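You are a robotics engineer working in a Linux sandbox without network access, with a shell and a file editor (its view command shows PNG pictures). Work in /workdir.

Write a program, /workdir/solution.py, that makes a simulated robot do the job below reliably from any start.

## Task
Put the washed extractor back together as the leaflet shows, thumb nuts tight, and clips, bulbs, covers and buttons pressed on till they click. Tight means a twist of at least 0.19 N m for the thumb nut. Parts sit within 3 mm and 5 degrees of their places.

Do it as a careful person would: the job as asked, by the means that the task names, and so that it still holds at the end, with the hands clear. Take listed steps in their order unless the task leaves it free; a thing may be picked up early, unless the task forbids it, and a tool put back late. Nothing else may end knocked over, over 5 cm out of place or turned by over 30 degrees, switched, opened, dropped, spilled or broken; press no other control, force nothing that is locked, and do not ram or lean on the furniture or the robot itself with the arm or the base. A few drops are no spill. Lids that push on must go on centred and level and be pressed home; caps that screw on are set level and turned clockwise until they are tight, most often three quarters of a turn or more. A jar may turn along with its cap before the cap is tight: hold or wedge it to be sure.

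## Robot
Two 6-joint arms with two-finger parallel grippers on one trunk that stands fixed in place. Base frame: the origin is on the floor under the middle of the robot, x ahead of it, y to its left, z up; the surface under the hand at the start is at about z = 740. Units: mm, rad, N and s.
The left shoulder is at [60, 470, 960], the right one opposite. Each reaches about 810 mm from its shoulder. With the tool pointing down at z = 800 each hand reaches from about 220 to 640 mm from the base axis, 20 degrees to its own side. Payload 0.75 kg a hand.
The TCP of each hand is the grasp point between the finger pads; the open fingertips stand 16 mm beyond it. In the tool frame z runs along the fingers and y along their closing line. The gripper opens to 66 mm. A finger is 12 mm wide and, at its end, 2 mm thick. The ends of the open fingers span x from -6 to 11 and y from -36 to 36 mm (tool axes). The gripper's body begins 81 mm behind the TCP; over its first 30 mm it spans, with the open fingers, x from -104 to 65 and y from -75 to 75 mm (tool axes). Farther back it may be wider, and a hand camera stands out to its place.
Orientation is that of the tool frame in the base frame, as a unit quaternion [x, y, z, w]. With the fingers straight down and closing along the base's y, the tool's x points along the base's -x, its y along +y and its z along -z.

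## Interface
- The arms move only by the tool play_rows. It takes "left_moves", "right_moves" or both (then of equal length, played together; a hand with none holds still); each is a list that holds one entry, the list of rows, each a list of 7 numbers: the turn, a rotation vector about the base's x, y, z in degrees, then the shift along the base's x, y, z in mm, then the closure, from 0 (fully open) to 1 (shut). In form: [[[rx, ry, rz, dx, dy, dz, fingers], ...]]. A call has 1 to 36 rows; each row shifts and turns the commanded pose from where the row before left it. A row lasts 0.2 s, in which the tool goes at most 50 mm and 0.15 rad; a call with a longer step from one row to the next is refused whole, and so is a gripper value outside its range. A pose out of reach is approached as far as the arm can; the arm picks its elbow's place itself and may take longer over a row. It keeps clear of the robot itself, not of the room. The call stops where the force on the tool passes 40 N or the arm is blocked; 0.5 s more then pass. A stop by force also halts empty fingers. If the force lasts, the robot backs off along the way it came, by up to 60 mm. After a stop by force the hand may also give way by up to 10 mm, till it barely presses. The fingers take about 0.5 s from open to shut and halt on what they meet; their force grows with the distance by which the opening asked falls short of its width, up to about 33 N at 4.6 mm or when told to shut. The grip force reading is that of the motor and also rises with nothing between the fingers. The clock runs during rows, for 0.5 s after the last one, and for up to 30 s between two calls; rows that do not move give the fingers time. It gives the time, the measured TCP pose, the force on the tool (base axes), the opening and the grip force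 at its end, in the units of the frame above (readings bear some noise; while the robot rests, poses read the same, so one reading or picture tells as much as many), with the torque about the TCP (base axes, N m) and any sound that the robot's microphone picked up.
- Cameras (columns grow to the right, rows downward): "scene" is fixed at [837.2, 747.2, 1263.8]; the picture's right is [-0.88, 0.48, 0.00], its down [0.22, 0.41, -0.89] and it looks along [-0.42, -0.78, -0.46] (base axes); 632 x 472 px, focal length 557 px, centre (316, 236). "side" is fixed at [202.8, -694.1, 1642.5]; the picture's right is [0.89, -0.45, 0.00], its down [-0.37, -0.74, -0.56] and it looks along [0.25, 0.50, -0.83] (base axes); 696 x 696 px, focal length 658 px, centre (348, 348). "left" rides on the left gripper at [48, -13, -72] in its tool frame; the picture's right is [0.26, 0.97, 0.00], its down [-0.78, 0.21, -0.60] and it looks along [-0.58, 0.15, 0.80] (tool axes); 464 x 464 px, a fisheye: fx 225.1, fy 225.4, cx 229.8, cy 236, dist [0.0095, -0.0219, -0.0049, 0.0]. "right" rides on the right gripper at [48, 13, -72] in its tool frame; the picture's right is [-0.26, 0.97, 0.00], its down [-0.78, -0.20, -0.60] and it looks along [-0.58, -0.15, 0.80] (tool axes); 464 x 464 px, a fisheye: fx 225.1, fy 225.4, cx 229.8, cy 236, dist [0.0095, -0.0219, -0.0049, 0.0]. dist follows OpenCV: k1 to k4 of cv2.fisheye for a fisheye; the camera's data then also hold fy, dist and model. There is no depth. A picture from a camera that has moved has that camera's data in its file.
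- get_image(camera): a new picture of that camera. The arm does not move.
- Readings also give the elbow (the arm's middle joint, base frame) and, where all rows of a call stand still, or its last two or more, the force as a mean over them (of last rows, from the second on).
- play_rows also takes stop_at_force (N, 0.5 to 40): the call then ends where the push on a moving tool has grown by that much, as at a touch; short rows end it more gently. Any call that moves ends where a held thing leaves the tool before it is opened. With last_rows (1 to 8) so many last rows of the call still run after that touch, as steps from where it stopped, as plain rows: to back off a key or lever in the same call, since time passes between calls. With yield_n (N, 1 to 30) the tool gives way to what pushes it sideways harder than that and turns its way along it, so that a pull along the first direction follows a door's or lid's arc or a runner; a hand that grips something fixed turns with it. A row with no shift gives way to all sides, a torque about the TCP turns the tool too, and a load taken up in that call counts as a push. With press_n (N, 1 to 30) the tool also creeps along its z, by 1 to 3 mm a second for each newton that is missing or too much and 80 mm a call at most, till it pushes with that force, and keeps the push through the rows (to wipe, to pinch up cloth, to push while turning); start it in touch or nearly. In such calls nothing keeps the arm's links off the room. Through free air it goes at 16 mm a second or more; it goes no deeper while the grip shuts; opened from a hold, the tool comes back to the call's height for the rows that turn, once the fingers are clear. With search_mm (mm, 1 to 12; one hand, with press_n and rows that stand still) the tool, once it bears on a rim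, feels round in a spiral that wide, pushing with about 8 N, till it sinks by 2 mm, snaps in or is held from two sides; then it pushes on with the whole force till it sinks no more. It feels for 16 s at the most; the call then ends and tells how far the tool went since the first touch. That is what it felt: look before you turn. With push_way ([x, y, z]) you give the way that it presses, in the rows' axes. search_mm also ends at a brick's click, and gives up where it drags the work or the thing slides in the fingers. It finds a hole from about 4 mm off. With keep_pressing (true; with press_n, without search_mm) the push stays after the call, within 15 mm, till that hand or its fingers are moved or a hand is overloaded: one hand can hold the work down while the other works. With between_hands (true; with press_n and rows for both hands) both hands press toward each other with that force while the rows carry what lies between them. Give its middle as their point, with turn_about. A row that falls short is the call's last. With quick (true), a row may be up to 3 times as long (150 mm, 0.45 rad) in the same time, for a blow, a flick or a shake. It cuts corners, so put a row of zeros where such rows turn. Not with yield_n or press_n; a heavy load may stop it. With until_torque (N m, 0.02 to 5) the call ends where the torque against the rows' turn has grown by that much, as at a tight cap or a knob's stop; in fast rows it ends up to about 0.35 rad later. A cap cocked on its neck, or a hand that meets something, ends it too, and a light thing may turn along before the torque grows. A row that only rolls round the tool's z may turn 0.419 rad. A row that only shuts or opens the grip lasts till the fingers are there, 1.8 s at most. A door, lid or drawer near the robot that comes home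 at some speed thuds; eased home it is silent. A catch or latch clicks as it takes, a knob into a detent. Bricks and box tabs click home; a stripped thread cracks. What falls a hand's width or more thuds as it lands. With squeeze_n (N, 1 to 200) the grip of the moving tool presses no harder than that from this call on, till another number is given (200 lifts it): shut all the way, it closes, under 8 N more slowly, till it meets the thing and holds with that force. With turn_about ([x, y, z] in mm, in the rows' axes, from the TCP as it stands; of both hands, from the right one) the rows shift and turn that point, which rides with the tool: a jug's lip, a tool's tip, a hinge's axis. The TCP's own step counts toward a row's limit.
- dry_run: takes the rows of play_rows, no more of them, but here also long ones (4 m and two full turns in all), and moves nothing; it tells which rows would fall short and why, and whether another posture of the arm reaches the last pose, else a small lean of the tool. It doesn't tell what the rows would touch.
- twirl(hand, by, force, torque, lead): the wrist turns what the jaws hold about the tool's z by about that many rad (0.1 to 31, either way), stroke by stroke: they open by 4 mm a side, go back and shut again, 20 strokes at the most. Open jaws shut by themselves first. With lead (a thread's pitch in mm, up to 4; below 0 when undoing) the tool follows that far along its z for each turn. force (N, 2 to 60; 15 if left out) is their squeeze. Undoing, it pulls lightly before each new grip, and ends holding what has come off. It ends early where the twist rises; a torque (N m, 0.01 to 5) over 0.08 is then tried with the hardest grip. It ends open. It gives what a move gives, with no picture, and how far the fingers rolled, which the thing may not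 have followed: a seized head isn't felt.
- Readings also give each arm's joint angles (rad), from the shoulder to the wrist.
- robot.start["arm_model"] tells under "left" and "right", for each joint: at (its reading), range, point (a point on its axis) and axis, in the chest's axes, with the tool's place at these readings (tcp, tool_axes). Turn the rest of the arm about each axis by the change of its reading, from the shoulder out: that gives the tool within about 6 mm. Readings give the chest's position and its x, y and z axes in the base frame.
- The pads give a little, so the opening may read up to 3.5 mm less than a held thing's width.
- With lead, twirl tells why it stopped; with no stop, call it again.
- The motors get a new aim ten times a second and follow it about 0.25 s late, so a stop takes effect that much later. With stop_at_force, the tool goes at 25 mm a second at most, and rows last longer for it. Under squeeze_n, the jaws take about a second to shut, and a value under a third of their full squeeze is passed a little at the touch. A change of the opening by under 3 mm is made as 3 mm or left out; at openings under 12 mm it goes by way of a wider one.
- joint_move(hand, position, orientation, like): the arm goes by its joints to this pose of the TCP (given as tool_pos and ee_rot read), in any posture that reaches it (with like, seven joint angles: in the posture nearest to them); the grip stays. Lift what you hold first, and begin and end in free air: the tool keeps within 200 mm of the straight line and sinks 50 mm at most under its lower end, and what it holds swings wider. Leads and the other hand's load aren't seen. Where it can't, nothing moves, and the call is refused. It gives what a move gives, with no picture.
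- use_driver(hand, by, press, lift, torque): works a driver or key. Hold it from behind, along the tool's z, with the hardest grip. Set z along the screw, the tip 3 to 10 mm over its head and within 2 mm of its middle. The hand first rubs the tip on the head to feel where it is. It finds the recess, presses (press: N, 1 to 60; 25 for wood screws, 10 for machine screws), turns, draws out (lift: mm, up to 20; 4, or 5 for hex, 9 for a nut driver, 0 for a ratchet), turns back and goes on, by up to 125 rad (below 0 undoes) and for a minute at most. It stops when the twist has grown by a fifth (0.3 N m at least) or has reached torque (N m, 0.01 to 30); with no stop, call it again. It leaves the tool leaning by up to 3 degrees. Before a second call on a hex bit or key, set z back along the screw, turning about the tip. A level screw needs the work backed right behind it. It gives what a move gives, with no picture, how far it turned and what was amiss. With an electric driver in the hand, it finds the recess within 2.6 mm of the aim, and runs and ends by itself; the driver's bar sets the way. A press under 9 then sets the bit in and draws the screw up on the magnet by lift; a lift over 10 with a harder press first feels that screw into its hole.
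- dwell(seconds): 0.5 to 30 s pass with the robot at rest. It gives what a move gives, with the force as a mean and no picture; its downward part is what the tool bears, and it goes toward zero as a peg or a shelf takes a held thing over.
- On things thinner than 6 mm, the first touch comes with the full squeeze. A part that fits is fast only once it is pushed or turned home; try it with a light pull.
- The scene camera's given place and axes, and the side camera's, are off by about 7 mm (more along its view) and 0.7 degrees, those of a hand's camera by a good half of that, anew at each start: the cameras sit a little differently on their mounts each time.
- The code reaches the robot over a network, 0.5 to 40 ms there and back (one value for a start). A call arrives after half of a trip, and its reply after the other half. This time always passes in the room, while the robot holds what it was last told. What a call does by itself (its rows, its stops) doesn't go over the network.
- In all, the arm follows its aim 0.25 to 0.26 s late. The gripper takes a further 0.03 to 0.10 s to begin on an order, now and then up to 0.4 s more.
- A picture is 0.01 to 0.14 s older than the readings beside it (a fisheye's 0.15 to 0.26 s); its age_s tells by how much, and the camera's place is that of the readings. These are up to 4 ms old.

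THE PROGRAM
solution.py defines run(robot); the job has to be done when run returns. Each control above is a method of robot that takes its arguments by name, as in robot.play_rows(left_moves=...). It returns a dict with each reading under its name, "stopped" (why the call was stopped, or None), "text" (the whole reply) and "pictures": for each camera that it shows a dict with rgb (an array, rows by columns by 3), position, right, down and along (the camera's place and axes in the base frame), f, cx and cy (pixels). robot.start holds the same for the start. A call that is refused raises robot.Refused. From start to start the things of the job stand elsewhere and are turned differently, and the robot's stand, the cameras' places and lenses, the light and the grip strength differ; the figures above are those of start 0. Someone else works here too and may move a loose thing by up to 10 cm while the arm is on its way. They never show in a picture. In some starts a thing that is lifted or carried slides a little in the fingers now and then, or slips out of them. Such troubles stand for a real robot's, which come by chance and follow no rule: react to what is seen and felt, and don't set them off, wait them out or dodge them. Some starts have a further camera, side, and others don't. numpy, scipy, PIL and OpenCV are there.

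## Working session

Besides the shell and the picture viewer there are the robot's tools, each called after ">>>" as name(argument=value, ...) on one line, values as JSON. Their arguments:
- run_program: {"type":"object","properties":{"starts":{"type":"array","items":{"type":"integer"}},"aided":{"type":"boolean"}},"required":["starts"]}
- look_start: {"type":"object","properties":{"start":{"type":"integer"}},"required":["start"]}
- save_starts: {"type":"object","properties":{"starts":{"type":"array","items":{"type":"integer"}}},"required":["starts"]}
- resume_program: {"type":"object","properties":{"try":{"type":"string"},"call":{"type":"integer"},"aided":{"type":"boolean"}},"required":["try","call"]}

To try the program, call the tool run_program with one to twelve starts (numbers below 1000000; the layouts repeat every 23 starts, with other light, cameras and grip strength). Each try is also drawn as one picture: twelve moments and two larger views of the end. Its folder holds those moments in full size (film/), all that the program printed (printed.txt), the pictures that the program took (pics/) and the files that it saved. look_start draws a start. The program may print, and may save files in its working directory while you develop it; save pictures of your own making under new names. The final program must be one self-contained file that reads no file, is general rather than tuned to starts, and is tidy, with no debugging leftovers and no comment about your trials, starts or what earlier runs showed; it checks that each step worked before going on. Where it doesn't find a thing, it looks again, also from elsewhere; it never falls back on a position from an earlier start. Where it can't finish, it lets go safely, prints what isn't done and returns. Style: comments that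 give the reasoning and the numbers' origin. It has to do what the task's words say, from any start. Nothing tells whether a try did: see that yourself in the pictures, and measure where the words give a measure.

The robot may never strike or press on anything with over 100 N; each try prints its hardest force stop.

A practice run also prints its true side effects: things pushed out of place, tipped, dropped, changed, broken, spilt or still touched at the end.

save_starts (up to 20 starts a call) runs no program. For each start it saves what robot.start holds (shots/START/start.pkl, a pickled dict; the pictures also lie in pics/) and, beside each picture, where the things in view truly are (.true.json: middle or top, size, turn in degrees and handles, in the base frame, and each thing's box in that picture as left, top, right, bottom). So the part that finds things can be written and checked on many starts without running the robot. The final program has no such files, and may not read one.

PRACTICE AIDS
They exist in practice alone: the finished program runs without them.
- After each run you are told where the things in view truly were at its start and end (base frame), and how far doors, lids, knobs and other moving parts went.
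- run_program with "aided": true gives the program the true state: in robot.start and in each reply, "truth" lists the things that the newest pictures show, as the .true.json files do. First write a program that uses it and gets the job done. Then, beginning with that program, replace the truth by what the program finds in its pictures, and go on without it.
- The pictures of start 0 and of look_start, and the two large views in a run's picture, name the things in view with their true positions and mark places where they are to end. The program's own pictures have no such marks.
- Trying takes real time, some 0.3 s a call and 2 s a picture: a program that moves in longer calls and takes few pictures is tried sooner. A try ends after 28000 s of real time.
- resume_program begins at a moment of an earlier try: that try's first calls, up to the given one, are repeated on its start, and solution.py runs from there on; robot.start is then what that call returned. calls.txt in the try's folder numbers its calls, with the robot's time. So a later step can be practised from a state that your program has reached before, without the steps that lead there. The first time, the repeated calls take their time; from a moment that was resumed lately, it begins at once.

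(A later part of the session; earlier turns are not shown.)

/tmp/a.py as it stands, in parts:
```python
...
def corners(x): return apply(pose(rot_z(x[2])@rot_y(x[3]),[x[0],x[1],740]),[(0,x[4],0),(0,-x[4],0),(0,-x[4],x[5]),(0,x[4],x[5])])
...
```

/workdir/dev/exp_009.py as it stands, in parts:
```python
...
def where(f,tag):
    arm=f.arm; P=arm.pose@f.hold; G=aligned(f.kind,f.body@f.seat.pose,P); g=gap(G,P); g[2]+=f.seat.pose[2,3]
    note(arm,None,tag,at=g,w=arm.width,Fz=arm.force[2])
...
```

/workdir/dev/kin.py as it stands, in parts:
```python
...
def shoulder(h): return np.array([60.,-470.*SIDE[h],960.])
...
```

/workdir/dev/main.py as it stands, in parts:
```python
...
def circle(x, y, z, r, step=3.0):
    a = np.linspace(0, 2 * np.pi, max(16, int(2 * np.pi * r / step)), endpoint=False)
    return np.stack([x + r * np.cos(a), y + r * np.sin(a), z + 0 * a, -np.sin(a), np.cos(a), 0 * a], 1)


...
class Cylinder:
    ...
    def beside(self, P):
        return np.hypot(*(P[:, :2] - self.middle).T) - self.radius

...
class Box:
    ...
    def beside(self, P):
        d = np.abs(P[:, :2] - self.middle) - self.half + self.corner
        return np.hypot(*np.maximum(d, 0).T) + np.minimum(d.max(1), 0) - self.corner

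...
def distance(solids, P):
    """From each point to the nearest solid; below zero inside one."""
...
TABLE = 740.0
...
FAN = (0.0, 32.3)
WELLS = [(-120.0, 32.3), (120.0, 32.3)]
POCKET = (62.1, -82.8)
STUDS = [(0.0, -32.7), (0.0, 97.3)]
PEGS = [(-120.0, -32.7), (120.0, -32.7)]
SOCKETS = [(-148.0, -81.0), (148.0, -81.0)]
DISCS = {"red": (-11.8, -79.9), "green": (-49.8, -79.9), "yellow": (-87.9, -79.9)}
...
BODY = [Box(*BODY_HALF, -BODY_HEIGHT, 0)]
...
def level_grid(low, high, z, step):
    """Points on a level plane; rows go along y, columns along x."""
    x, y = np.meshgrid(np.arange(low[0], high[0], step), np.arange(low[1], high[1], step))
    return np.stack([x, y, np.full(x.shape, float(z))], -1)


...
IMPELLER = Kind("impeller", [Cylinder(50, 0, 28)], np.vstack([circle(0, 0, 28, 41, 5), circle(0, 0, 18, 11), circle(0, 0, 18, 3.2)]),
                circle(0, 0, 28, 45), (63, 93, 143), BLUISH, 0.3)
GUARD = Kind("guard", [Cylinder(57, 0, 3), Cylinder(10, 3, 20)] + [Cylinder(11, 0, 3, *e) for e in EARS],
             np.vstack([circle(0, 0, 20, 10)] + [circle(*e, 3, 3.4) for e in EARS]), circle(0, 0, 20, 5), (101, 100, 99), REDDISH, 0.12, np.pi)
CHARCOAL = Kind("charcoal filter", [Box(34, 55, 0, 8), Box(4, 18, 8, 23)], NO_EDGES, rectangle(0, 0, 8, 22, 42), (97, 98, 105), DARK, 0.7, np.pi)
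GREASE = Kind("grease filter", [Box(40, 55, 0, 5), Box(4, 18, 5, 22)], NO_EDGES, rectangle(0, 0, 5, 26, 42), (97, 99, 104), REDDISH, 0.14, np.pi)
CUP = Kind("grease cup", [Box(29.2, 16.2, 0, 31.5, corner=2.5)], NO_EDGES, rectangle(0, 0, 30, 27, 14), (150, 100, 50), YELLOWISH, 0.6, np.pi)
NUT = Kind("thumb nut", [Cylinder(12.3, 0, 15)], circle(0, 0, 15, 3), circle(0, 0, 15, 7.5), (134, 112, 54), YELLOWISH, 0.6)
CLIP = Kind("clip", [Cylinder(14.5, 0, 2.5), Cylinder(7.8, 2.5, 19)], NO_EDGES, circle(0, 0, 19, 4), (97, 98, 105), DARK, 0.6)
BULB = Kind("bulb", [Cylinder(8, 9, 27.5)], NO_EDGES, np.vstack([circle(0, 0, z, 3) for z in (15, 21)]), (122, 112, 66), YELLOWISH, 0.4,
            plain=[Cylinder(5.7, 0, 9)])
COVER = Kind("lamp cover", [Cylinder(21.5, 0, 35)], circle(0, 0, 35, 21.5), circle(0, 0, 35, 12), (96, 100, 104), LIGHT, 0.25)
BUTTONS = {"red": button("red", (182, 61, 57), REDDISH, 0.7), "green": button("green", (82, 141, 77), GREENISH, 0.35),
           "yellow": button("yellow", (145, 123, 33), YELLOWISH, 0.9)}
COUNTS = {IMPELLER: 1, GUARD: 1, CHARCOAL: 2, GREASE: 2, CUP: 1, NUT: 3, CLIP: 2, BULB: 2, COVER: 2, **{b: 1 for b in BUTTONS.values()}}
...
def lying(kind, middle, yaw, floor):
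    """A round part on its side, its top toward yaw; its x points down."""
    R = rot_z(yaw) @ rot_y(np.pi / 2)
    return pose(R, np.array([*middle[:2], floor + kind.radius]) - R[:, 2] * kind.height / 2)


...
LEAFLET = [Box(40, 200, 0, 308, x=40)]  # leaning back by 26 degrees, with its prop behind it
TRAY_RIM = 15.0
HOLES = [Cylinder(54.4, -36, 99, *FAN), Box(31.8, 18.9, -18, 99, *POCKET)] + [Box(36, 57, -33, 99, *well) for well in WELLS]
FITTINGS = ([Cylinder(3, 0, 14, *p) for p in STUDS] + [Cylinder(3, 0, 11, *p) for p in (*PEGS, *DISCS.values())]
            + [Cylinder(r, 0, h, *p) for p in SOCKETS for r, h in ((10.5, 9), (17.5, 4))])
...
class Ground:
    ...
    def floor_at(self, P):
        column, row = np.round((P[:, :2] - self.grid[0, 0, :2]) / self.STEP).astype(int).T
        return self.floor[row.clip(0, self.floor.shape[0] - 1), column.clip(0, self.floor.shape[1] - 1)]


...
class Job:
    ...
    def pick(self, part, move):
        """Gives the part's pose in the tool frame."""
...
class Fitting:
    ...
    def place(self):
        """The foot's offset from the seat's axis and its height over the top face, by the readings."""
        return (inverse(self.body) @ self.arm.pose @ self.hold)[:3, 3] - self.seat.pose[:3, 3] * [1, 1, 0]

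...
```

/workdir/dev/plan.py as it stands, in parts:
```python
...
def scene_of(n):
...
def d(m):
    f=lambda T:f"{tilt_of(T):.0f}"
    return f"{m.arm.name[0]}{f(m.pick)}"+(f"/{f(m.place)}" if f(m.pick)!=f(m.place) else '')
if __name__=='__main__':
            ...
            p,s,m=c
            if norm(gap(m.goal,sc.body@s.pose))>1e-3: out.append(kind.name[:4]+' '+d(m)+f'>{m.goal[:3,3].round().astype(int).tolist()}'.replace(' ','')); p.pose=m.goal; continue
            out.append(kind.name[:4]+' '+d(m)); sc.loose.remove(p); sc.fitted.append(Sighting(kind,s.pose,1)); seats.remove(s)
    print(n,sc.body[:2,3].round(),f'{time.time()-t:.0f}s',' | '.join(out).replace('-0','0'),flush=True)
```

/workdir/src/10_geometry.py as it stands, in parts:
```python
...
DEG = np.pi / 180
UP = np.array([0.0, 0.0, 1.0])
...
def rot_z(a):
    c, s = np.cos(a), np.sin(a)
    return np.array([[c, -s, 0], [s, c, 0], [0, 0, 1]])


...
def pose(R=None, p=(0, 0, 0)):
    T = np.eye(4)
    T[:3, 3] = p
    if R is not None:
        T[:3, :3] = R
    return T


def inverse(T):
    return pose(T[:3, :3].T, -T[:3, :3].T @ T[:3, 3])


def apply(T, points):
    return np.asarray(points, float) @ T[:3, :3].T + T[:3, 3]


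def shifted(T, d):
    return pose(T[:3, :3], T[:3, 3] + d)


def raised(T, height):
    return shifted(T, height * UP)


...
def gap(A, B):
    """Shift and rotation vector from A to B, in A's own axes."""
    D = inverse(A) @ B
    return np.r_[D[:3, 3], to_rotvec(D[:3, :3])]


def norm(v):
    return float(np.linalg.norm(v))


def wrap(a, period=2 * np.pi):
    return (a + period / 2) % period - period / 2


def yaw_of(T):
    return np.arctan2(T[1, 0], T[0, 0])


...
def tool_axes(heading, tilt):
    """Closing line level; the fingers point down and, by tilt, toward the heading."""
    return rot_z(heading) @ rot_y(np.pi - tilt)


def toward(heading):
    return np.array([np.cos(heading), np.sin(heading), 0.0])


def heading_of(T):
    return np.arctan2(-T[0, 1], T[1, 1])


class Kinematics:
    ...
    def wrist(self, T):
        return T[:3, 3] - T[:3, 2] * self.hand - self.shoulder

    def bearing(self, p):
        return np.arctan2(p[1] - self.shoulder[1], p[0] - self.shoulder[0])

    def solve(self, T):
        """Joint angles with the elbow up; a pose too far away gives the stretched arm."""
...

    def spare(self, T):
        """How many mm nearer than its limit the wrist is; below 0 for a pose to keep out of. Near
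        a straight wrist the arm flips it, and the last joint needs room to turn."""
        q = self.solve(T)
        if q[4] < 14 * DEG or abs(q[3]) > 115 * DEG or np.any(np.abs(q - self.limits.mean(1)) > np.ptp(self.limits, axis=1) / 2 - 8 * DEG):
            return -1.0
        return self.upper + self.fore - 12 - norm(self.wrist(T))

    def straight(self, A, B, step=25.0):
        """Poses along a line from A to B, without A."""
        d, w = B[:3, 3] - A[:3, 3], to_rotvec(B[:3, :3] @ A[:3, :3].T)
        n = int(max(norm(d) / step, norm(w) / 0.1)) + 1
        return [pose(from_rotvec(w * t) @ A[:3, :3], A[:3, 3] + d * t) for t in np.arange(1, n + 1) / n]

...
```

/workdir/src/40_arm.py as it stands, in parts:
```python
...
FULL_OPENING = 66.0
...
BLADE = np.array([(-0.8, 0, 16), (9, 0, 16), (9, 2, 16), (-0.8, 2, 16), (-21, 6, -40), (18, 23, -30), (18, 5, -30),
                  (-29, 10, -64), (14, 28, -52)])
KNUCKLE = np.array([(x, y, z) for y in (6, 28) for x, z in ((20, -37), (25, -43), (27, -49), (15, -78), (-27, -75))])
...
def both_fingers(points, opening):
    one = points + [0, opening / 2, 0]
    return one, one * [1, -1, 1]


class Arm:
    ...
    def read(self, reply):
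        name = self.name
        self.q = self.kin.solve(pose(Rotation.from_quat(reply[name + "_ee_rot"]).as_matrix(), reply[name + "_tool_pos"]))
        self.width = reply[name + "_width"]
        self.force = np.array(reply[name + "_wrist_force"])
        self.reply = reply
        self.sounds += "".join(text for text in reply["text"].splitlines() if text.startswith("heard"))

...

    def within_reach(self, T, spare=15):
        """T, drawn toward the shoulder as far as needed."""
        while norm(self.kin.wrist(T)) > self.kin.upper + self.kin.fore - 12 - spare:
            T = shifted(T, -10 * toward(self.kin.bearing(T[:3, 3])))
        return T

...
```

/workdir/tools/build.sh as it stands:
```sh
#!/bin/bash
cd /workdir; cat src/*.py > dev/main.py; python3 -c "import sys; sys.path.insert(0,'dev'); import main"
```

```bash
cd /workdir
cat > src/70_plan.py <<'E'
# ----------------------------------------------------------------------------------------------
# Grips, and the room that they need
# ----------------------------------------------------------------------------------------------

PAD = np.array([4.0, 0.0, 12.0])  # the point of the tool that is brought onto a part's axis
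TILTS = (0, 8, 15, 21, 27, 32, 36, 40, 44, 48, 52, -10, -20, -28, -35)
STEEP = (40, 45, 50, 55, 60, 65)  # a lying part is stood up by leaning the hand the other way
ALL_ROUND = range(0, 360, 15)
# How a standing part is gripped: the lowest fingertip's height over its foot, and the width
# between the pads for each heading of the hand in the part's frame.
TAB = {90: 8, 270: 8, 0: 36, 180: 36}
GRIPS = {kind: (tip, width if isinstance(width, dict) else dict.fromkeys(ALL_ROUND, width)) for kind, tip, width in (
    (IMPELLER, 7, 22), (GUARD, 8, 22), (CHARCOAL, 12, TAB), (GREASE, 10, {90: 8, 270: 8, 0: 44, 180: 44}), (CUP, 22, {0: 33, 180: 33}),
    (NUT, 4, 24.6), (CLIP, 8, 15.6), (BULB, 14, 16), (COVER, 15, 43), *((b, 7, 20) for b in BUTTONS.values()))}
HOLLOWS = {IMPELLER: [Cylinder(41, 3, 99)]}
ROBOT_BASE = [Box(180, 700, 0, 880)]  # the hand is kept out of this by the arm's own control


def edge_points(corners, pairs, step):
    return np.vstack([np.linspace(corners[a], corners[b], int(norm(corners[a] - corners[b]) / step) + 2) for a, b in pairs])


def box_points(low, high, step):
    axes = [np.linspace(a, b, int((b - a) / step) + 2) for a, b in zip(low, high)]
    return np.stack(np.meshgrid(*axes), -1).reshape(-1, 3)


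FINGER_POINTS = np.vstack([edge_points(BLADE, ((0, 1), (2, 3), (0, 4), (1, 6), (2, 5), (3, 7), (5, 8)), 6), KNUCKLE])
# The gripper's body fills its given bounds only as a cross: the rail, a housing, the camera.
HAND_POINTS = np.vstack([box_points((-24, -75, -111), (24, 75, -77), 14), box_points((-104, -24, -130), (-45, 24, -91), 14),
                         *(np.linspace((x, -25, z), (x, 25, z), 7) for x, z in ((45, -75), (56, -68), (66, -77), (58, -90)))])


@functools.cache
def hand_cloud(opening):
    """Points on the gripper, and the room that each should have: more the farther it is from the tips."""
    points = np.vstack([*both_fingers(FINGER_POINTS, opening), HAND_POINTS])
    return points, 1.5 + 0.04 * np.linalg.norm(points - [4, 0, 16], axis=1).clip(0, 100) * (points[:, 2] < 8)


def is_lying(T):
    return abs(T[2, 2]) < 0.5


def tilt_of(T):
    """In degrees; above 0 the camera is on the hand's lower side."""
    return np.degrees(np.arctan2(-T[2, 0], -T[2, 2]))


@functools.cache
def grasp(kind, heading, tilt):
    """The tool's pose in the frame of a standing part."""
    R = tool_axes(heading * DEG, tilt * DEG)
    drop = -((BLADE[:2] - PAD) @ R[2]).min()
    return pose(R, (GRIPS[kind][0] + drop if kind is not BULB else 19.5) * UP - R @ PAD)


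class Grip:
    """A tool pose on a part. Two grips have the same key if the part sits alike in the fingers.
    Askew, the pads turn the part as they close; lift is how far over its place it is let go."""

    def __init__(self, key, tool, width, cost=0.0, askew=0.0, lift=0.0):
        self.key, self.tool, self.width, self.cost, self.askew, self.lift = key, tool, width, cost, askew, lift
        self.opening = None


def grips(kind, T, picking, lifts):
    """Every way to have a part at T in the hand."""
    if not is_lying(T):
        for (heading, width), lift in itertools.product(GRIPS[kind][1].items(), lifts):
            ends = kind in (CHARCOAL, GREASE) and heading % 180 == 0  # a tab's ends give a poor hold on its turn
            for tilt in TILTS if kind is not BULB else {*TILTS, *STEEP, *(-a for a in STEEP)}:
                yield Grip((tilt, heading % 180) if kind.period else tilt, raised(T @ grasp(kind, heading, tilt), lift), width,
                           12 * ends + lift, lift=lift)
        return
    middle, axis = apply(T, (0, 0, 19.5 if kind is BULB else kind.height / 2)), np.arctan2(T[1, 2], T[0, 2])
    for askew in (0, 15, -15, 30, -30, 45, -45) if picking else (0,):
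        for sense in (1, -1):
            for key in (*STEEP, 63, 70, 80, 90, 100, 108, 114, 117, 120, 124, 128, 135):  # the tilt once the part stands
                R = tool_axes(axis + askew * DEG + (sense < 0) * np.pi, sense * (key - 90) * DEG)
                yield Grip(sense * key, pose(R, middle - R @ PAD), 2 * kind.radius, abs(askew), askew * DEG)
            for tilt in (*TILTS, 24) if abs(askew) < 20 else ():  # by its two ends, only to bring it nearer
                R = tool_axes(axis + askew * DEG + sense * np.pi / 2, tilt * DEG)
                yield Grip((tilt, "ends"), pose(R, apply(T, (0, 0, kind.height / 2)) - R @ PAD), kind.height, 15 + abs(askew), askew * DEG)


def room(obstacles, P, wanted, cap=8.0, enough=0.0):
    """How much more room than wanted the tightest of the points has, up to a cap."""
    least = min(cap, 3 * (P[:, 2] - TABLE - wanted).min() + 2)
    for solids, hollows, back, origin, radius, top in obstacles:
        near = (P[:, 2] - wanted - cap < origin[2] + top) & (np.abs(P[:, :2] - origin[:2]).max(1) - wanted - cap < radius)
        if near.any():
            inside = apply(back, P[near])
            d = distance(solids, inside)
            least = min(least, ((np.maximum(d, -distance(hollows, inside)) if hollows else d) - wanted[near]).min())
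            if least < enough:
                break
    return least


def strain(arm, T):
    """What a tool pose costs by the arm's posture, also 25 mm higher; None if it can't be taken."""
    if norm(arm.kin.wrist(T)) > arm.kin.upper + arm.kin.fore:
        return None
    spare = min(arm.kin.spare(T), arm.kin.spare(raised(T, 25)))
    if spare < 0:
        return None
    q, tilt = arm.kin.solve(T) / DEG, tilt_of(T)
    grazing = max(0, tilt - 27)  # the camera then sees the work nearly edge on
    return (abs(tilt) + grazing + 0.6 * max(0, 40 - spare) + 6 * max(0, 10 - spare) + 0.04 * abs(q[5]) + 0.05 * abs(q[3])
            + 0.5 * max(0, 28 - q[4]))


def tightness(obstacles, grip):
    """What a grip costs by what stands round it and over it, and the opening to come and go with."""
    width = grip.width / np.cos(grip.askew) + 14 * abs(np.tan(grip.askew))
    for play, share, cost in ((14, 1.0, 0), (8, 0.4, 60)):  # with a poorer margin where it has to be
        opening = min(FULL_OPENING, round(width + play))
        points, wanted = hand_cloud(opening)
        least = room(obstacles, apply(grip.tool, points), share * wanted)
        if least >= 0:
            least = min(least, room(obstacles, apply(raised(grip.tool, 30), points), share * wanted))
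        if least >= 0:
            return cost + 3 * (8 - least), opening
    return np.inf, None


class Options:
    """An arm's grips on a part at one pose, by key. The costly check for room is made on demand."""

    def __init__(self, arm, kind, T, obstacles, picking=False, lifts=(0,), weight=1.0):
        self.obstacles, self.by_key, self.checked = obstacles, {}, {}
        for grip in grips(kind, T, picking, lifts):
            cost = strain(arm, grip.tool)
            if cost is not None:
                grip.cost = weight * (grip.cost + cost)
                self.by_key.setdefault(grip.key, []).append(grip)
        for some in self.by_key.values():
            some.sort(key=lambda grip: grip.cost)
        self.bound = {key: some[0].cost for key, some in self.by_key.items()}

    def best(self, key):
        if key not in self.checked:
            best = None
            for grip in self.by_key[key]:
                if best and grip.cost >= best.cost:
                    break
                more, grip.opening = tightness(self.obstacles, grip)
                grip.cost += more
                best = cheapest([best, grip]) if grip.opening else best
            self.checked[key] = best
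        return self.checked[key]

    def easiest(self):
        best = None
        for key in sorted(self.bound, key=self.bound.get):
            if not best or self.bound[key] < best.cost:
                best = cheapest([best, self.best(key)])
        return best


def cheapest(things):
    return min(filter(None, things), key=lambda thing: thing.cost, default=None)


def cost_of(thing):
    return thing.cost if thing else np.inf


E
cat > src/72_planner.py <<'E'
# ----------------------------------------------------------------------------------------------
# Planning: which arm takes a part, with which grip, and where it is set down on the way
# ----------------------------------------------------------------------------------------------

class Scene:
    """All that is known to stand on the table. Fitted parts have their poses in the body's frame."""

    def __init__(self, body, leaflet, ground):
        self.body, self.leaflet, self.ground = body, leaflet, ground
        self.loose, self.fitted = [], []

    def parts(self, skip=None):
        return ([(p.kind, p.pose) for p in self.loose if p is not skip]
                + [(p.kind, self.body @ p.pose) for p in self.fitted if p is not skip])

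    def missing(self):
        counts = {kind: count - sum(k is kind for k, _ in self.parts()) for kind, count in COUNTS.items()}
        return {kind: count for kind, count in counts.items() if count > 0}

    def things(self, skip=None):
        """What can hide something from a camera."""
        return [(BODY, self.body), (LEAFLET, self.leaflet)] + [(kind.solids, T) for kind, T in self.parts(skip)]

    def floor(self, P):
        """The height of the flat surface under each point; NaN where none is known."""
        own = apply(inverse(self.body), P * [1, 1, 0]) * [1, 1, 0]
        off = BODY[0].beside(own)
        return np.where(off > 2, self.ground.floor_at(P), np.where((off < -2) & (distance(HOLES, own) > 1), self.body[2, 3], np.nan))

    def flat_spots(self):
        P = level_grid((250, -600), (740, 600), 0, 10).reshape(-1, 3)
        P[:, 2] = np.where(BODY[0].beside(apply(inverse(self.body), P)) < 0, self.body[2, 3], self.ground.floor_at(P))
        return P[np.isfinite(P[:, 2])]

    def bears(self, spot, kind):
        """Whether the part would stand firm there; a large one may bridge an opening of the body."""
        if kind.radius < 40:
            return bool(np.all(self.floor(circle(*spot, 0.6 * kind.radius + 8 + 10 * (kind is BULB))[:, :3]) == spot[2]))
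        ring = circle(0, 0, 0, 47, 10)[:, :3]
        ring = ring[self.floor(spot + ring) == spot[2]]
        return len(ring) > 0 and (ring @ circle(0, 0, 0, 1)[:, :3].T).max(0).min() > 20

    def obstacles(self, skip=None, more=()):
        """Solids, the hollows in them, the inverse of their pose, their radius and their top."""
        out = [(BODY, HOLES, self.body, 215, 0), (FITTINGS, [], self.body, 215, 14), (LEAFLET, [], self.leaflet, 400, 300),
               (ROBOT_BASE, [], pose(), 700, 880)]
        out += [(solids, [], T, 215, TRAY_RIM) for solids, T in self.ground.solids()]
        out += [(kind.solids, HOLLOWS.get(kind, []), T, kind.radius + kind.height * is_lying(T), kind.height + 10 * is_lying(T))
                for kind, T in (*self.parts(skip), *more)]
        return [(solids, hollows, inverse(T), T[:3, 3], radius, top) for solids, hollows, T, radius, top in out]


class Move:
    """One arm picks a part up and brings it to a goal: its seat, or a resting place on the way."""

    def __init__(self, arm, pick, place, goal):
        self.arm, self.pick, self.place, self.goal, self.cost = arm, pick, place, goal, pick.cost + place.cost
        self.seat = None


def match(arm, picks, places, goal):
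    """The cheapest move with the same hold at both ends, or None."""
    best, bounds = None, {key: picks.bound[key] + places.bound[key] for key in picks.bound if key in places.bound}
    for key in sorted(bounds, key=bounds.get):
        if bounds[key] < cost_of(best) and picks.best(key) and places.best(key):
            best = cheapest([best, Move(arm, picks.best(key), places.best(key), goal)])
    return best


class Planner:
    """The moves that bring one part to one seat. Fitting it is finer work than picking it up, so
    the hand's posture counts double there."""
    DETOUR = 60  # what it costs to set a part down on the way

    def __init__(self, scene, arms, part, seat):
        self.scene, self.arms, self.part, self.kind, self.goal = scene, arms, part, part.kind, scene.body @ seat.pose
        self.picks = {arm: Options(arm, self.kind, part.pose, scene.obstacles(), picking=True) for arm in arms}
        self.places = {arm: self.options_at(arm, self.goal, lifts=seat.lifts, weight=2) for arm in arms}
        self.direct = cheapest(match(arm, self.picks[arm], self.places[arm], self.goal) for arm in arms)
        if self.direct:
            self.direct.seat = seat
        ends = sum(cost_of(cheapest(options[arm].easiest() for arm in arms)) for options in (self.picks, self.places))
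        self.estimate = min(cost_of(self.direct), ends + self.DETOUR + 40)

    def options_at(self, arm, T, **how):
        return Options(arm, self.kind, T, self.scene.obstacles(self.part, [(self.kind, T)]), **how)

    @functools.cached_property
    def move(self):
        """The first move, or None."""
        return self.direct if cost_of(self.direct) <= self.estimate else cheapest([self.direct, self.relayed()])

    def resting_places(self):
        """Poses in which the part can wait, the likeliest to serve first."""
        kind, scene, out = self.kind, self.scene, []
        givers, takers = ([arm for arm in self.arms if options[arm].easiest()] for options in (self.picks, self.places))
        if not takers or not givers:
            return
        spots, obstacles = scene.flat_spots(), scene.obstacles(self.part)
        far = sum(np.min([np.maximum(np.hypot(*(spots - arm.kin.shoulder)[:, :2].T), 540) for arm in arms], 0) ** 3 for arms in (givers, takers))
        far = far + 2e4 * np.hypot(*(spots - self.goal[:3, 3])[:, :2].T) + 1e6 * np.maximum(320 - spots[:, 0], 0)  # the table ends near the robot
        outline = np.vstack([kind.rims[::2, :3], [0, 0, 0], 0.5 * kind.rims[::4, :3]])
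        for spot in spots[np.argsort(far)[:2500]]:
            if any(norm(spot - taken) < 22 for taken in out) or not scene.bears(spot, kind):
                continue
            for yaw in np.arange(0, 360 if kind is BULB else 180 if kind.period else 1, 30 if kind is BULB else 15) * DEG + yaw_of(scene.body):
                T = lying(kind, spot, yaw, spot[2]) if kind is BULB else pose(rot_z(yaw), spot)
                P = apply(T, outline)
                P[:, 2] = np.maximum(P[:, 2], spot[2] + 6)
                if room(obstacles, P, np.full(len(P), 5.0), 0) >= 0:
                    out.append(spot)
                    yield T

    def relayed(self):
        """The first of two moves by way of a resting place, or None."""
        best, served = None, 0
        for T in itertools.islice(self.resting_places(), 250):
            there = {arm: self.options_at(arm, T) for arm in self.arms}
            second = cheapest(match(arm, there[arm], self.places[arm], self.goal) for arm in self.arms)
            first = second and cheapest(match(arm, self.picks[arm], there[arm], T) for arm in self.arms)
            if first:
                first.cost += second.cost + self.DETOUR
                best, served = cheapest([best, first]), served + 1
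                if served > 12:
                    break
        return best


def choose(scene, arms, seats):
    """The part and the move to go on with, sharing out like parts at the least cost; or None."""
    parts = [part for part in scene.loose if part.kind is seats[0].kind]
    plans = {(part, seat): Planner(scene, arms, part, seat) for part in parts for seat in seats}
    shares = [list(zip(some, order)) for some in itertools.permutations(parts, min(len(parts), len(seats)))
              for order in itertools.permutations(seats)]
    for share in sorted(shares, key=lambda share: sum(min(plans[pair].estimate, 999) for pair in share)):
        for pair in sorted(share, key=lambda pair: plans[pair].estimate):
            if plans[pair].move:
                return pair[0], plans[pair].move
    return None


E
cat > src/75_steps.py <<'E'
# ----------------------------------------------------------------------------------------------
# The leaflet's steps
# ----------------------------------------------------------------------------------------------

class Seat:
    """Where a part belongs in the body's frame. Its foot meets what guides it at the height
    `mouth`, and its own weight takes it down to `rest`; a guided part may be let go higher."""

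    def __init__(self, kind, place, z, mouth, rest=None, lifts=(0,)):
        self.kind, self.pose, self.mouth, self.lifts = kind, pose(p=(*place, z)), mouth, lifts
        self.rest = z if rest is None else rest


STEPS = [[Seat(IMPELLER, FAN, -36, 0, lifts=(0, 8, 16))], [Seat(NUT, FAN, -18.5, -6, -12.5)], [Seat(GUARD, FAN, 0, 14)],
         [Seat(NUT, p, 3, 14, 9) for p in STUDS], [Seat(CHARCOAL, p, -32.5, 0, lifts=(0, 10, 20)) for p in WELLS],
         [Seat(GREASE, p, -7, 0) for p in WELLS], [Seat(CLIP, p, 0, 11, 1) for p in PEGS], [Seat(BULB, p, 0, 9, 1) for p in SOCKETS],
         [Seat(COVER, p, 0, 6, 1) for p in SOCKETS], [Seat(CUP, POCKET, -18, 0)],
         *([Seat(BUTTONS[colour], p, 0, 11, 1)] for colour, p in DISCS.items())]
CLICKING = (CLIP, BULB, COVER, *BUTTONS.values())


E
python3 - <<'E'
p='/workdir/src/10_geometry.py'; s=open(p).read()
s=s.replace("return self.upper + self.fore - 12 - norm(self.wrist(T))","return self.upper + self.fore - 2 - norm(self.wrist(T))")
open(p,'w').write(s)
p='/workdir/src/40_arm.py'; s=open(p).read()
s=s.replace("def within_reach(self, T, spare=15):","def within_reach(self, T, spare=27):").replace("self.kin.fore - 12 - spare:","self.kin.fore - spare:")
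s=s.replace("T = shifted(T, -10 * toward(self.kin.bearing(T[:3, 3])))","T = shifted(T, -4 * toward(self.kin.bearing(T[:3, 3])))")
open(p,'w').write(s)
p='/workdir/dev/plan.py'; s=open(p).read()
s=s.replace("f(m.pick)","f(m.pick.tool)").replace("f(m.place)","f(m.place.tool)").replace("if f(m.pick.tool)!=f(m.place.tool) else '')","if f(m.pick.tool)!=f(m.place.tool) else '')+(f'^{m.place.lift}' if m.place.lift else '')+(f'~{m.pick.askew/DEG:.0f}' if m.pick.askew else '')+('!' if m.pick.cost>110 else '')+('!!' if m.place.cost>150 else '')")
s=s.replace('f"{tilt_of(T):.0f}"','str(round(tilt_of(T)))').replace("p,s,m=c","p,m=c; s=m.seat").replace("if norm(gap(m.goal,sc.body@s.pose))>1e-3:","if not s:").replace(".replace('-0','0')","")
open(p,'w').write(s)
E
tools/build.sh; (timeout 560 python3 dev/plan.py 0 1 2 3 4 5 > /tmp/p1.txt 2>&1 & timeout 560 python3 dev/plan.py 6 7 8 9 10 11 > /tmp/p2.txt 2>&1; wait); cat /tmp/p1.txt /tmp/p2.txt | sed 's/ | /|/g'
```

```text
0 [ 485. -143.] 24s impe l0>[310,0,740]|impe r0|thum r0|guar r0|thum r0|thum l0>[320,0,740]|thum r15|char r0|char l0>[330,10,740]|char r-28|grea r0|grea l15>[320,0,740]|grea r-20|clip r0|clip l21|bulb l0>[320,14,748]|bulb r25/-65|bulb r25/-65!!|lamp r0|lamp l8|grea l0>[320,0,740]|grea r0|red  r0|gree r0|yell l21
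1 [457.  14.] 14s impe l15|thum l15|guar r21|thum r15|thum r-35|char l0|char r0|grea l0|grea r0|clip r0|clip l0|bulb l25/-65~15|bulb l-20>[417,82,801]|bulb r30/-60|lamp l0|lamp r0|grea l15|red  l0|gree l21|yell l0
2 [518. -52.] 26s impe l8>[450,0,791]|impe r21|thum r21|guar r21|thum r8|thum l0>[370,10,740]|thum r-35|char r8|char l21|grea r0|grea l21|clip r0|clip l8|bulb l25/-65!!|bulb l0~-45>[330,44,748]|bulb r25/-65|lamp r0|lamp l0|grea l0>[340,20,740]|grea r0|red  l21|gree l15|yell l8
3 [468. -76.] 21s impe l-35^16!|thum r8|guar r8|thum r0|thum l0>[300,20,740]|thum r21|char r0|char l15|grea r0|grea l15|clip r0|clip l0|bulb r-40/50!!|bulb l20>[332,-7,748]|bulb r30/-60|lamp l0|lamp r0|grea l-35|red  l21|gree l8|yell l0
4 [464.   8.] 12s impe l-20|thum l21|guar r21|thum r15|thum l-35|char l0|char r0|grea l0|grea r0|clip r0|clip l0|bulb r0>[368,-223,752]|bulb r50/-40|bulb FAIL[[598.0, 38.0]]|lamp r0|lamp l0|grea l27|red  l0|gree l0|yell l0
5 [464. -89.] 26s impe l0>[290,50,740]|impe r8|thum r8|guar r8|thum r0|thum l0>[300,50,740]|thum r21|char r0|char l15|grea r0|grea l15|clip r0|clip r27|bulb r25/-65~-30!!|bulb r45/-45|lamp r0|lamp l0|grea l0>[320,60,740]|grea r15|red  l21|gree l-10|yell l0
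6 [468.   9.] 6s impe l-20|thum l21|guar r27|thum r15|thum l-35|char l0|char r0|grea l0|grea r0|clip l0|clip r0|bulb FAIL[[635.0, -85.0], [769.0, 357.0]]|lamp r0|lamp  FAIL[]|grea l15|red  l0|gree l0|yell l0
7 [ 502. -195.] 41s impe l-20>[270,-140,740]|impe r0|thum r0|guar r0|thum r0|thum l0>[340,-10,740]|thum r15|char r0|char l0>[320,-20,740]|char r-20|grea r0|grea l-28>[270,-150,740]|grea r-20|clip r0|clip r0|bulb r25/-65~-15!!|bulb l-34>[347,-8,748]|bulb r25/-65|lamp r0|lamp r15|grea l0>[320,-10,740]|grea r0|red  l0>[340,-10,740]|red  r0|gree l0>[320,0,740]|gree r0|yell r-35
8 [458. -65.] 24s impe l-20|thum r8|guar r8|thum r0|thum l8|char l8|char r40^20!!|grea l8|grea r40!!|clip r0|clip r27|bulb r30/-60~45|bulb l0>[321,118,748]|bulb r25/-65!!|lamp r0|lamp l0>[310,110,740]|lamp r27|greas FAIL[]|red  l15>[320,70,740]|red  r8|gree l0>[320,70,740]|gree r8|yell l0>[320,70,740]|yell r8
9 [ 540. -145.] 37s impe l-28>[540,-20,792]|impe r21|thum r15|guar r15|thum r0|thum l0>[330,0,740]|thum r27|char r0|char l44>[530,-20,792]|char r44^20!!|grea r0|greas FAIL[[627.0, 139.0]]|clip r0|clip r21|bulb r25/-65|bulb l25/-65!!|lamp r0|lamp r15|grea l0>[340,-10,740]|grea r0|red  l0>[340,10,740]|red  r0|gree r8|yell l27
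10 [518. -33.] 27s impe l0>[340,110,740]|impe r27|thum r27|guar r27|thum r15|thum l0>[320,60,740]|thum r40|char r8|char l15|grea r8|grea l15|clip r0|clip l0|bulb l0>[352,-7,748]|bulb r30/-60|bulb r50/-40~45!|lamp l0|lamp r0|grea l0>[340,10,740]|grea r0|red  r8|gree r15|yell l0
11 [470.  66.] 18s impe l8|thum l8|guar r-35|thum r27|thum r0>[300,-10,740]|thum l21|char l0|char r15|grea l0|grea r15|clip l0|clip r0|bulb l30/-60~-15|bulb l30/-60|lamp r0|lamp l0|grea l0|red  l0|gree l0|yell l0
```

```bash
cd /workdir/dev; cat > why.py <<'E'
from plan import *
def names(sc,skip=None): return ['body','fittings','leaflet','base']+['tray']*len(sc.ground.trays)+[k.name for k,T in sc.parts(skip)]+['self']
def why(arms,sc,kind,T,obs,nm,picking=True):
    for arm in arms:
        res=[]
        for g in grips(kind,T,picking,(0,)):
            c=strain(arm,g.tool)
            if c is None: continue
            width = g.width / np.cos(g.askew) + 14 * abs(np.tan(g.askew))
            pts,w=hand_cloud(round(width+8)); P=apply(g.tool,pts)
            r=[(room([o],P,.4*w),n) for o,n in zip(obs,nm)]+[(room([],P,.4*w),'table')]; r.sort(key=lambda x:x[0])
            res.append((round(float(r[0][0]),1),r[0][1],g.key,round(tilt_of(g.tool)),round(np.degrees(wrap(heading_of(g.tool)-arm.kin.bearing(T[:3,3])))),round(arm.kin.spare(g.tool))))
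        res.sort(key=lambda x:-x[0]); print('  ',arm.name,round(np.hypot(*(T[:2,3]-arm.kin.shoulder[:2]))),len(res),res[:4])
if __name__=='__main__':
    for a in sys.argv[1:]:
        n,x,y=a.split(','); arms,sc=scene_of(n)
        if x=='seat':
            s=[s for st in STEPS for s in st][int(y)]; T=sc.body@s.pose; print(n,s.kind.name); why(arms,sc,s.kind,T,sc.obstacles(None,[(s.kind,T)]),names(sc),False); continue
        p=min(sc.loose,key=lambda p:norm(p.pose[:2,3]-[float(x),float(y)]))
        print(n,p.kind.name,p.pose[:3,3].round(),'axis',round(np.degrees(np.arctan2(p.pose[1,2],p.pose[0,2]))),'leaflet',sc.leaflet[:2,3].round(),round(yaw_of(sc.leaflet)/DEG))
        why(arms,sc,p.kind,p.pose,sc.obstacles(),names(sc))
E
python3 why.py 4,598,38 6,635,-85 6,769,357 9,seat,7 9,627,139
```

```text
4 bulb [598.  38. 748.] axis -19 leaflet [710. -32.] 4
   left 690 0 []
   right 740 0 []
6 bulb [635. -85. 748.] axis 133 leaflet [710. -31.] -2
   left 799 0 []
   right 692 4 [(-13.2, 'body', (40, 'ends'), 40, 10, 43), (-14.3, 'body', (44, 'ends'), 44, 10, 53), (-18.8, 'body', (40, 'ends'), 40, -5, 44), (-20.4, 'body', (44, 'ends'), 44, -5, 54)]
6 bulb [769. 357. 748.] axis 117 leaflet [710. -31.] -2
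   left 718 0 []
   right 1089 0 []
9 grease filter
   left 710 0 []
   right 677 4 [(3.4, 'self', (40, 90), 40, -40, 23), (3.4, 'self', (44, 90), 44, -40, 30), (3.4, 'self', (48, 90), 48, -40, 37), (3.4, 'self', (52, 90), 52, -40, 43)]
9 grease filter [627. 139. 743.] axis -98 leaflet [ 782. -185.] 8
   left 657 8 [(3.4, 'grease filter', (-28, 90), -28, -150, 33), (3.4, 'grease filter', (-35, 90), -35, -150, 50), (3.4, 'grease filter', (32, 90), 32, 30, 38), (3.4, 'grease filter', (36, 90), 36, 30, 48)]
   right 832 0 []
```

```bash
cd /workdir; python3 - <<'E'
p='/workdir/src/10_geometry.py'; s=open(p).read()
old=s[s.index('    def spare(self, T):'):s.index('    def straight(')]
new='''    def reach_left(self, T):
        """How many mm farther out the wrist could go: till the arm is stretched or, low down, till
        the shoulder is at its end (a degree of it is worth 3 mm there)."""
        return min(self.upper + self.fore - 3 - norm(self.wrist(T)), 3 * ((self.limits[1, 1] - self.solve(T)[1]) / DEG - 1.5))

    def spare(self, T):
        """The reach left; below 0 for a pose to keep out of. Near a straight wrist the arm flips
        it, and the last joint needs room to turn."""
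        q = self.solve(T) / DEG
        return self.reach_left(T) if 14 < q[4] < 118 and abs(q[3]) < 115 and abs(q[5]) < 167 and q[2] < 170 else -1.0

'''
s=s.replace(old,new); open(p,'w').write(s)
p='/workdir/src/40_arm.py'; s=open(p).read()
s=s.replace("while norm(self.kin.wrist(T)) > self.kin.upper + self.kin.fore - spare:","while self.kin.reach_left(T) < spare:").replace("spare=27","spare=24")
open(p,'w').write(s)
E
tools/build.sh; cd dev; python3 why.py 4,598,38 6,635,-85 6,769,357; cat > /tmp/t4.py <<'E'
import sys; sys.path.insert(0,'/workdir/dev')
from plan import *
for n,x,y in((4,598,38),(6,635,-85),(6,769,357),(7,724,275),(1,630,176)):
    arms,sc=scene_of(n); p=min(sc.loose,key=lambda p:norm(p.pose[:2,3]-[x,y])); B=sc.body; out=[]
    for s in (0,15,30,42):
        sc.body=shifted(B,[-s,0,0]); g=cheapest(Options(a,p.kind,p.pose,sc.obstacles(),picking=True).easiest() for a in arms)
        out.append(g and (g.key,round(tilt_of(g.tool)),round(g.askew/DEG),round(g.cost),g.opening))
    print(n,out)
E
python3 /tmp/t4.py
```

```text
4 bulb [598.  38. 748.] axis -19 leaflet [710. -32.] 4
   left 690 10 [(-15.2, 'body', 128, 38, 5, 3), (-16.0, 'body', -128, -38, 170, 5), (-16.3, 'body', 128, 38, -10, 1), (-16.7, 'body', -135, -45, 155, 1)]
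   right 740 0 []
6 bulb [635. -85. 748.] axis 133 leaflet [710. -31.] -2
   left 799 0 []
   right 692 20 [(-10.0, 'body', (-28, 'ends'), -28, -170, 2), (-11.7, 'body', (-35, 'ends'), -35, -155, 8), (-12.8, 'body', (32, 'ends'), 32, 10, 7), (-12.9, 'body', (36, 'ends'), 36, 10, 15)]
6 bulb [769. 357. 748.] axis 117 leaflet [710. -31.] -2
   left 718 12 [(5.2, 'bulb', 55, -35, 172, 1), (5.1, 'body', -50, 40, -8, 7), (4.9, 'bulb', -45, 45, -23, 2), (4.9, 'body', -45, 45, -8, 13)]
   right 1089 0 []
4 [None, None, None, None]
6 [None, None, None, ((40, 'ends'), 40, 15, 121, 46)]
6 [(-45, 45, 45, 148, 51), (-45, 45, 45, 148, 51), (-45, 45, 45, 148, 51), (-45, 45, 45, 148, 51)]
7 [(-120, -30, 0, 70, 30), (-120, -30, 0, 70, 30), (-120, -30, 0, 70, 30), (-120, -30, 0, 70, 30)]
1 [((-28, 'ends'), -28, 0, 69, 42), ((-20, 'ends'), -20, 0, 65, 42), ((21, 'ends'), 21, 0, 64, 42), ((21, 'ends'), 21, 0, 64, 42)]
```

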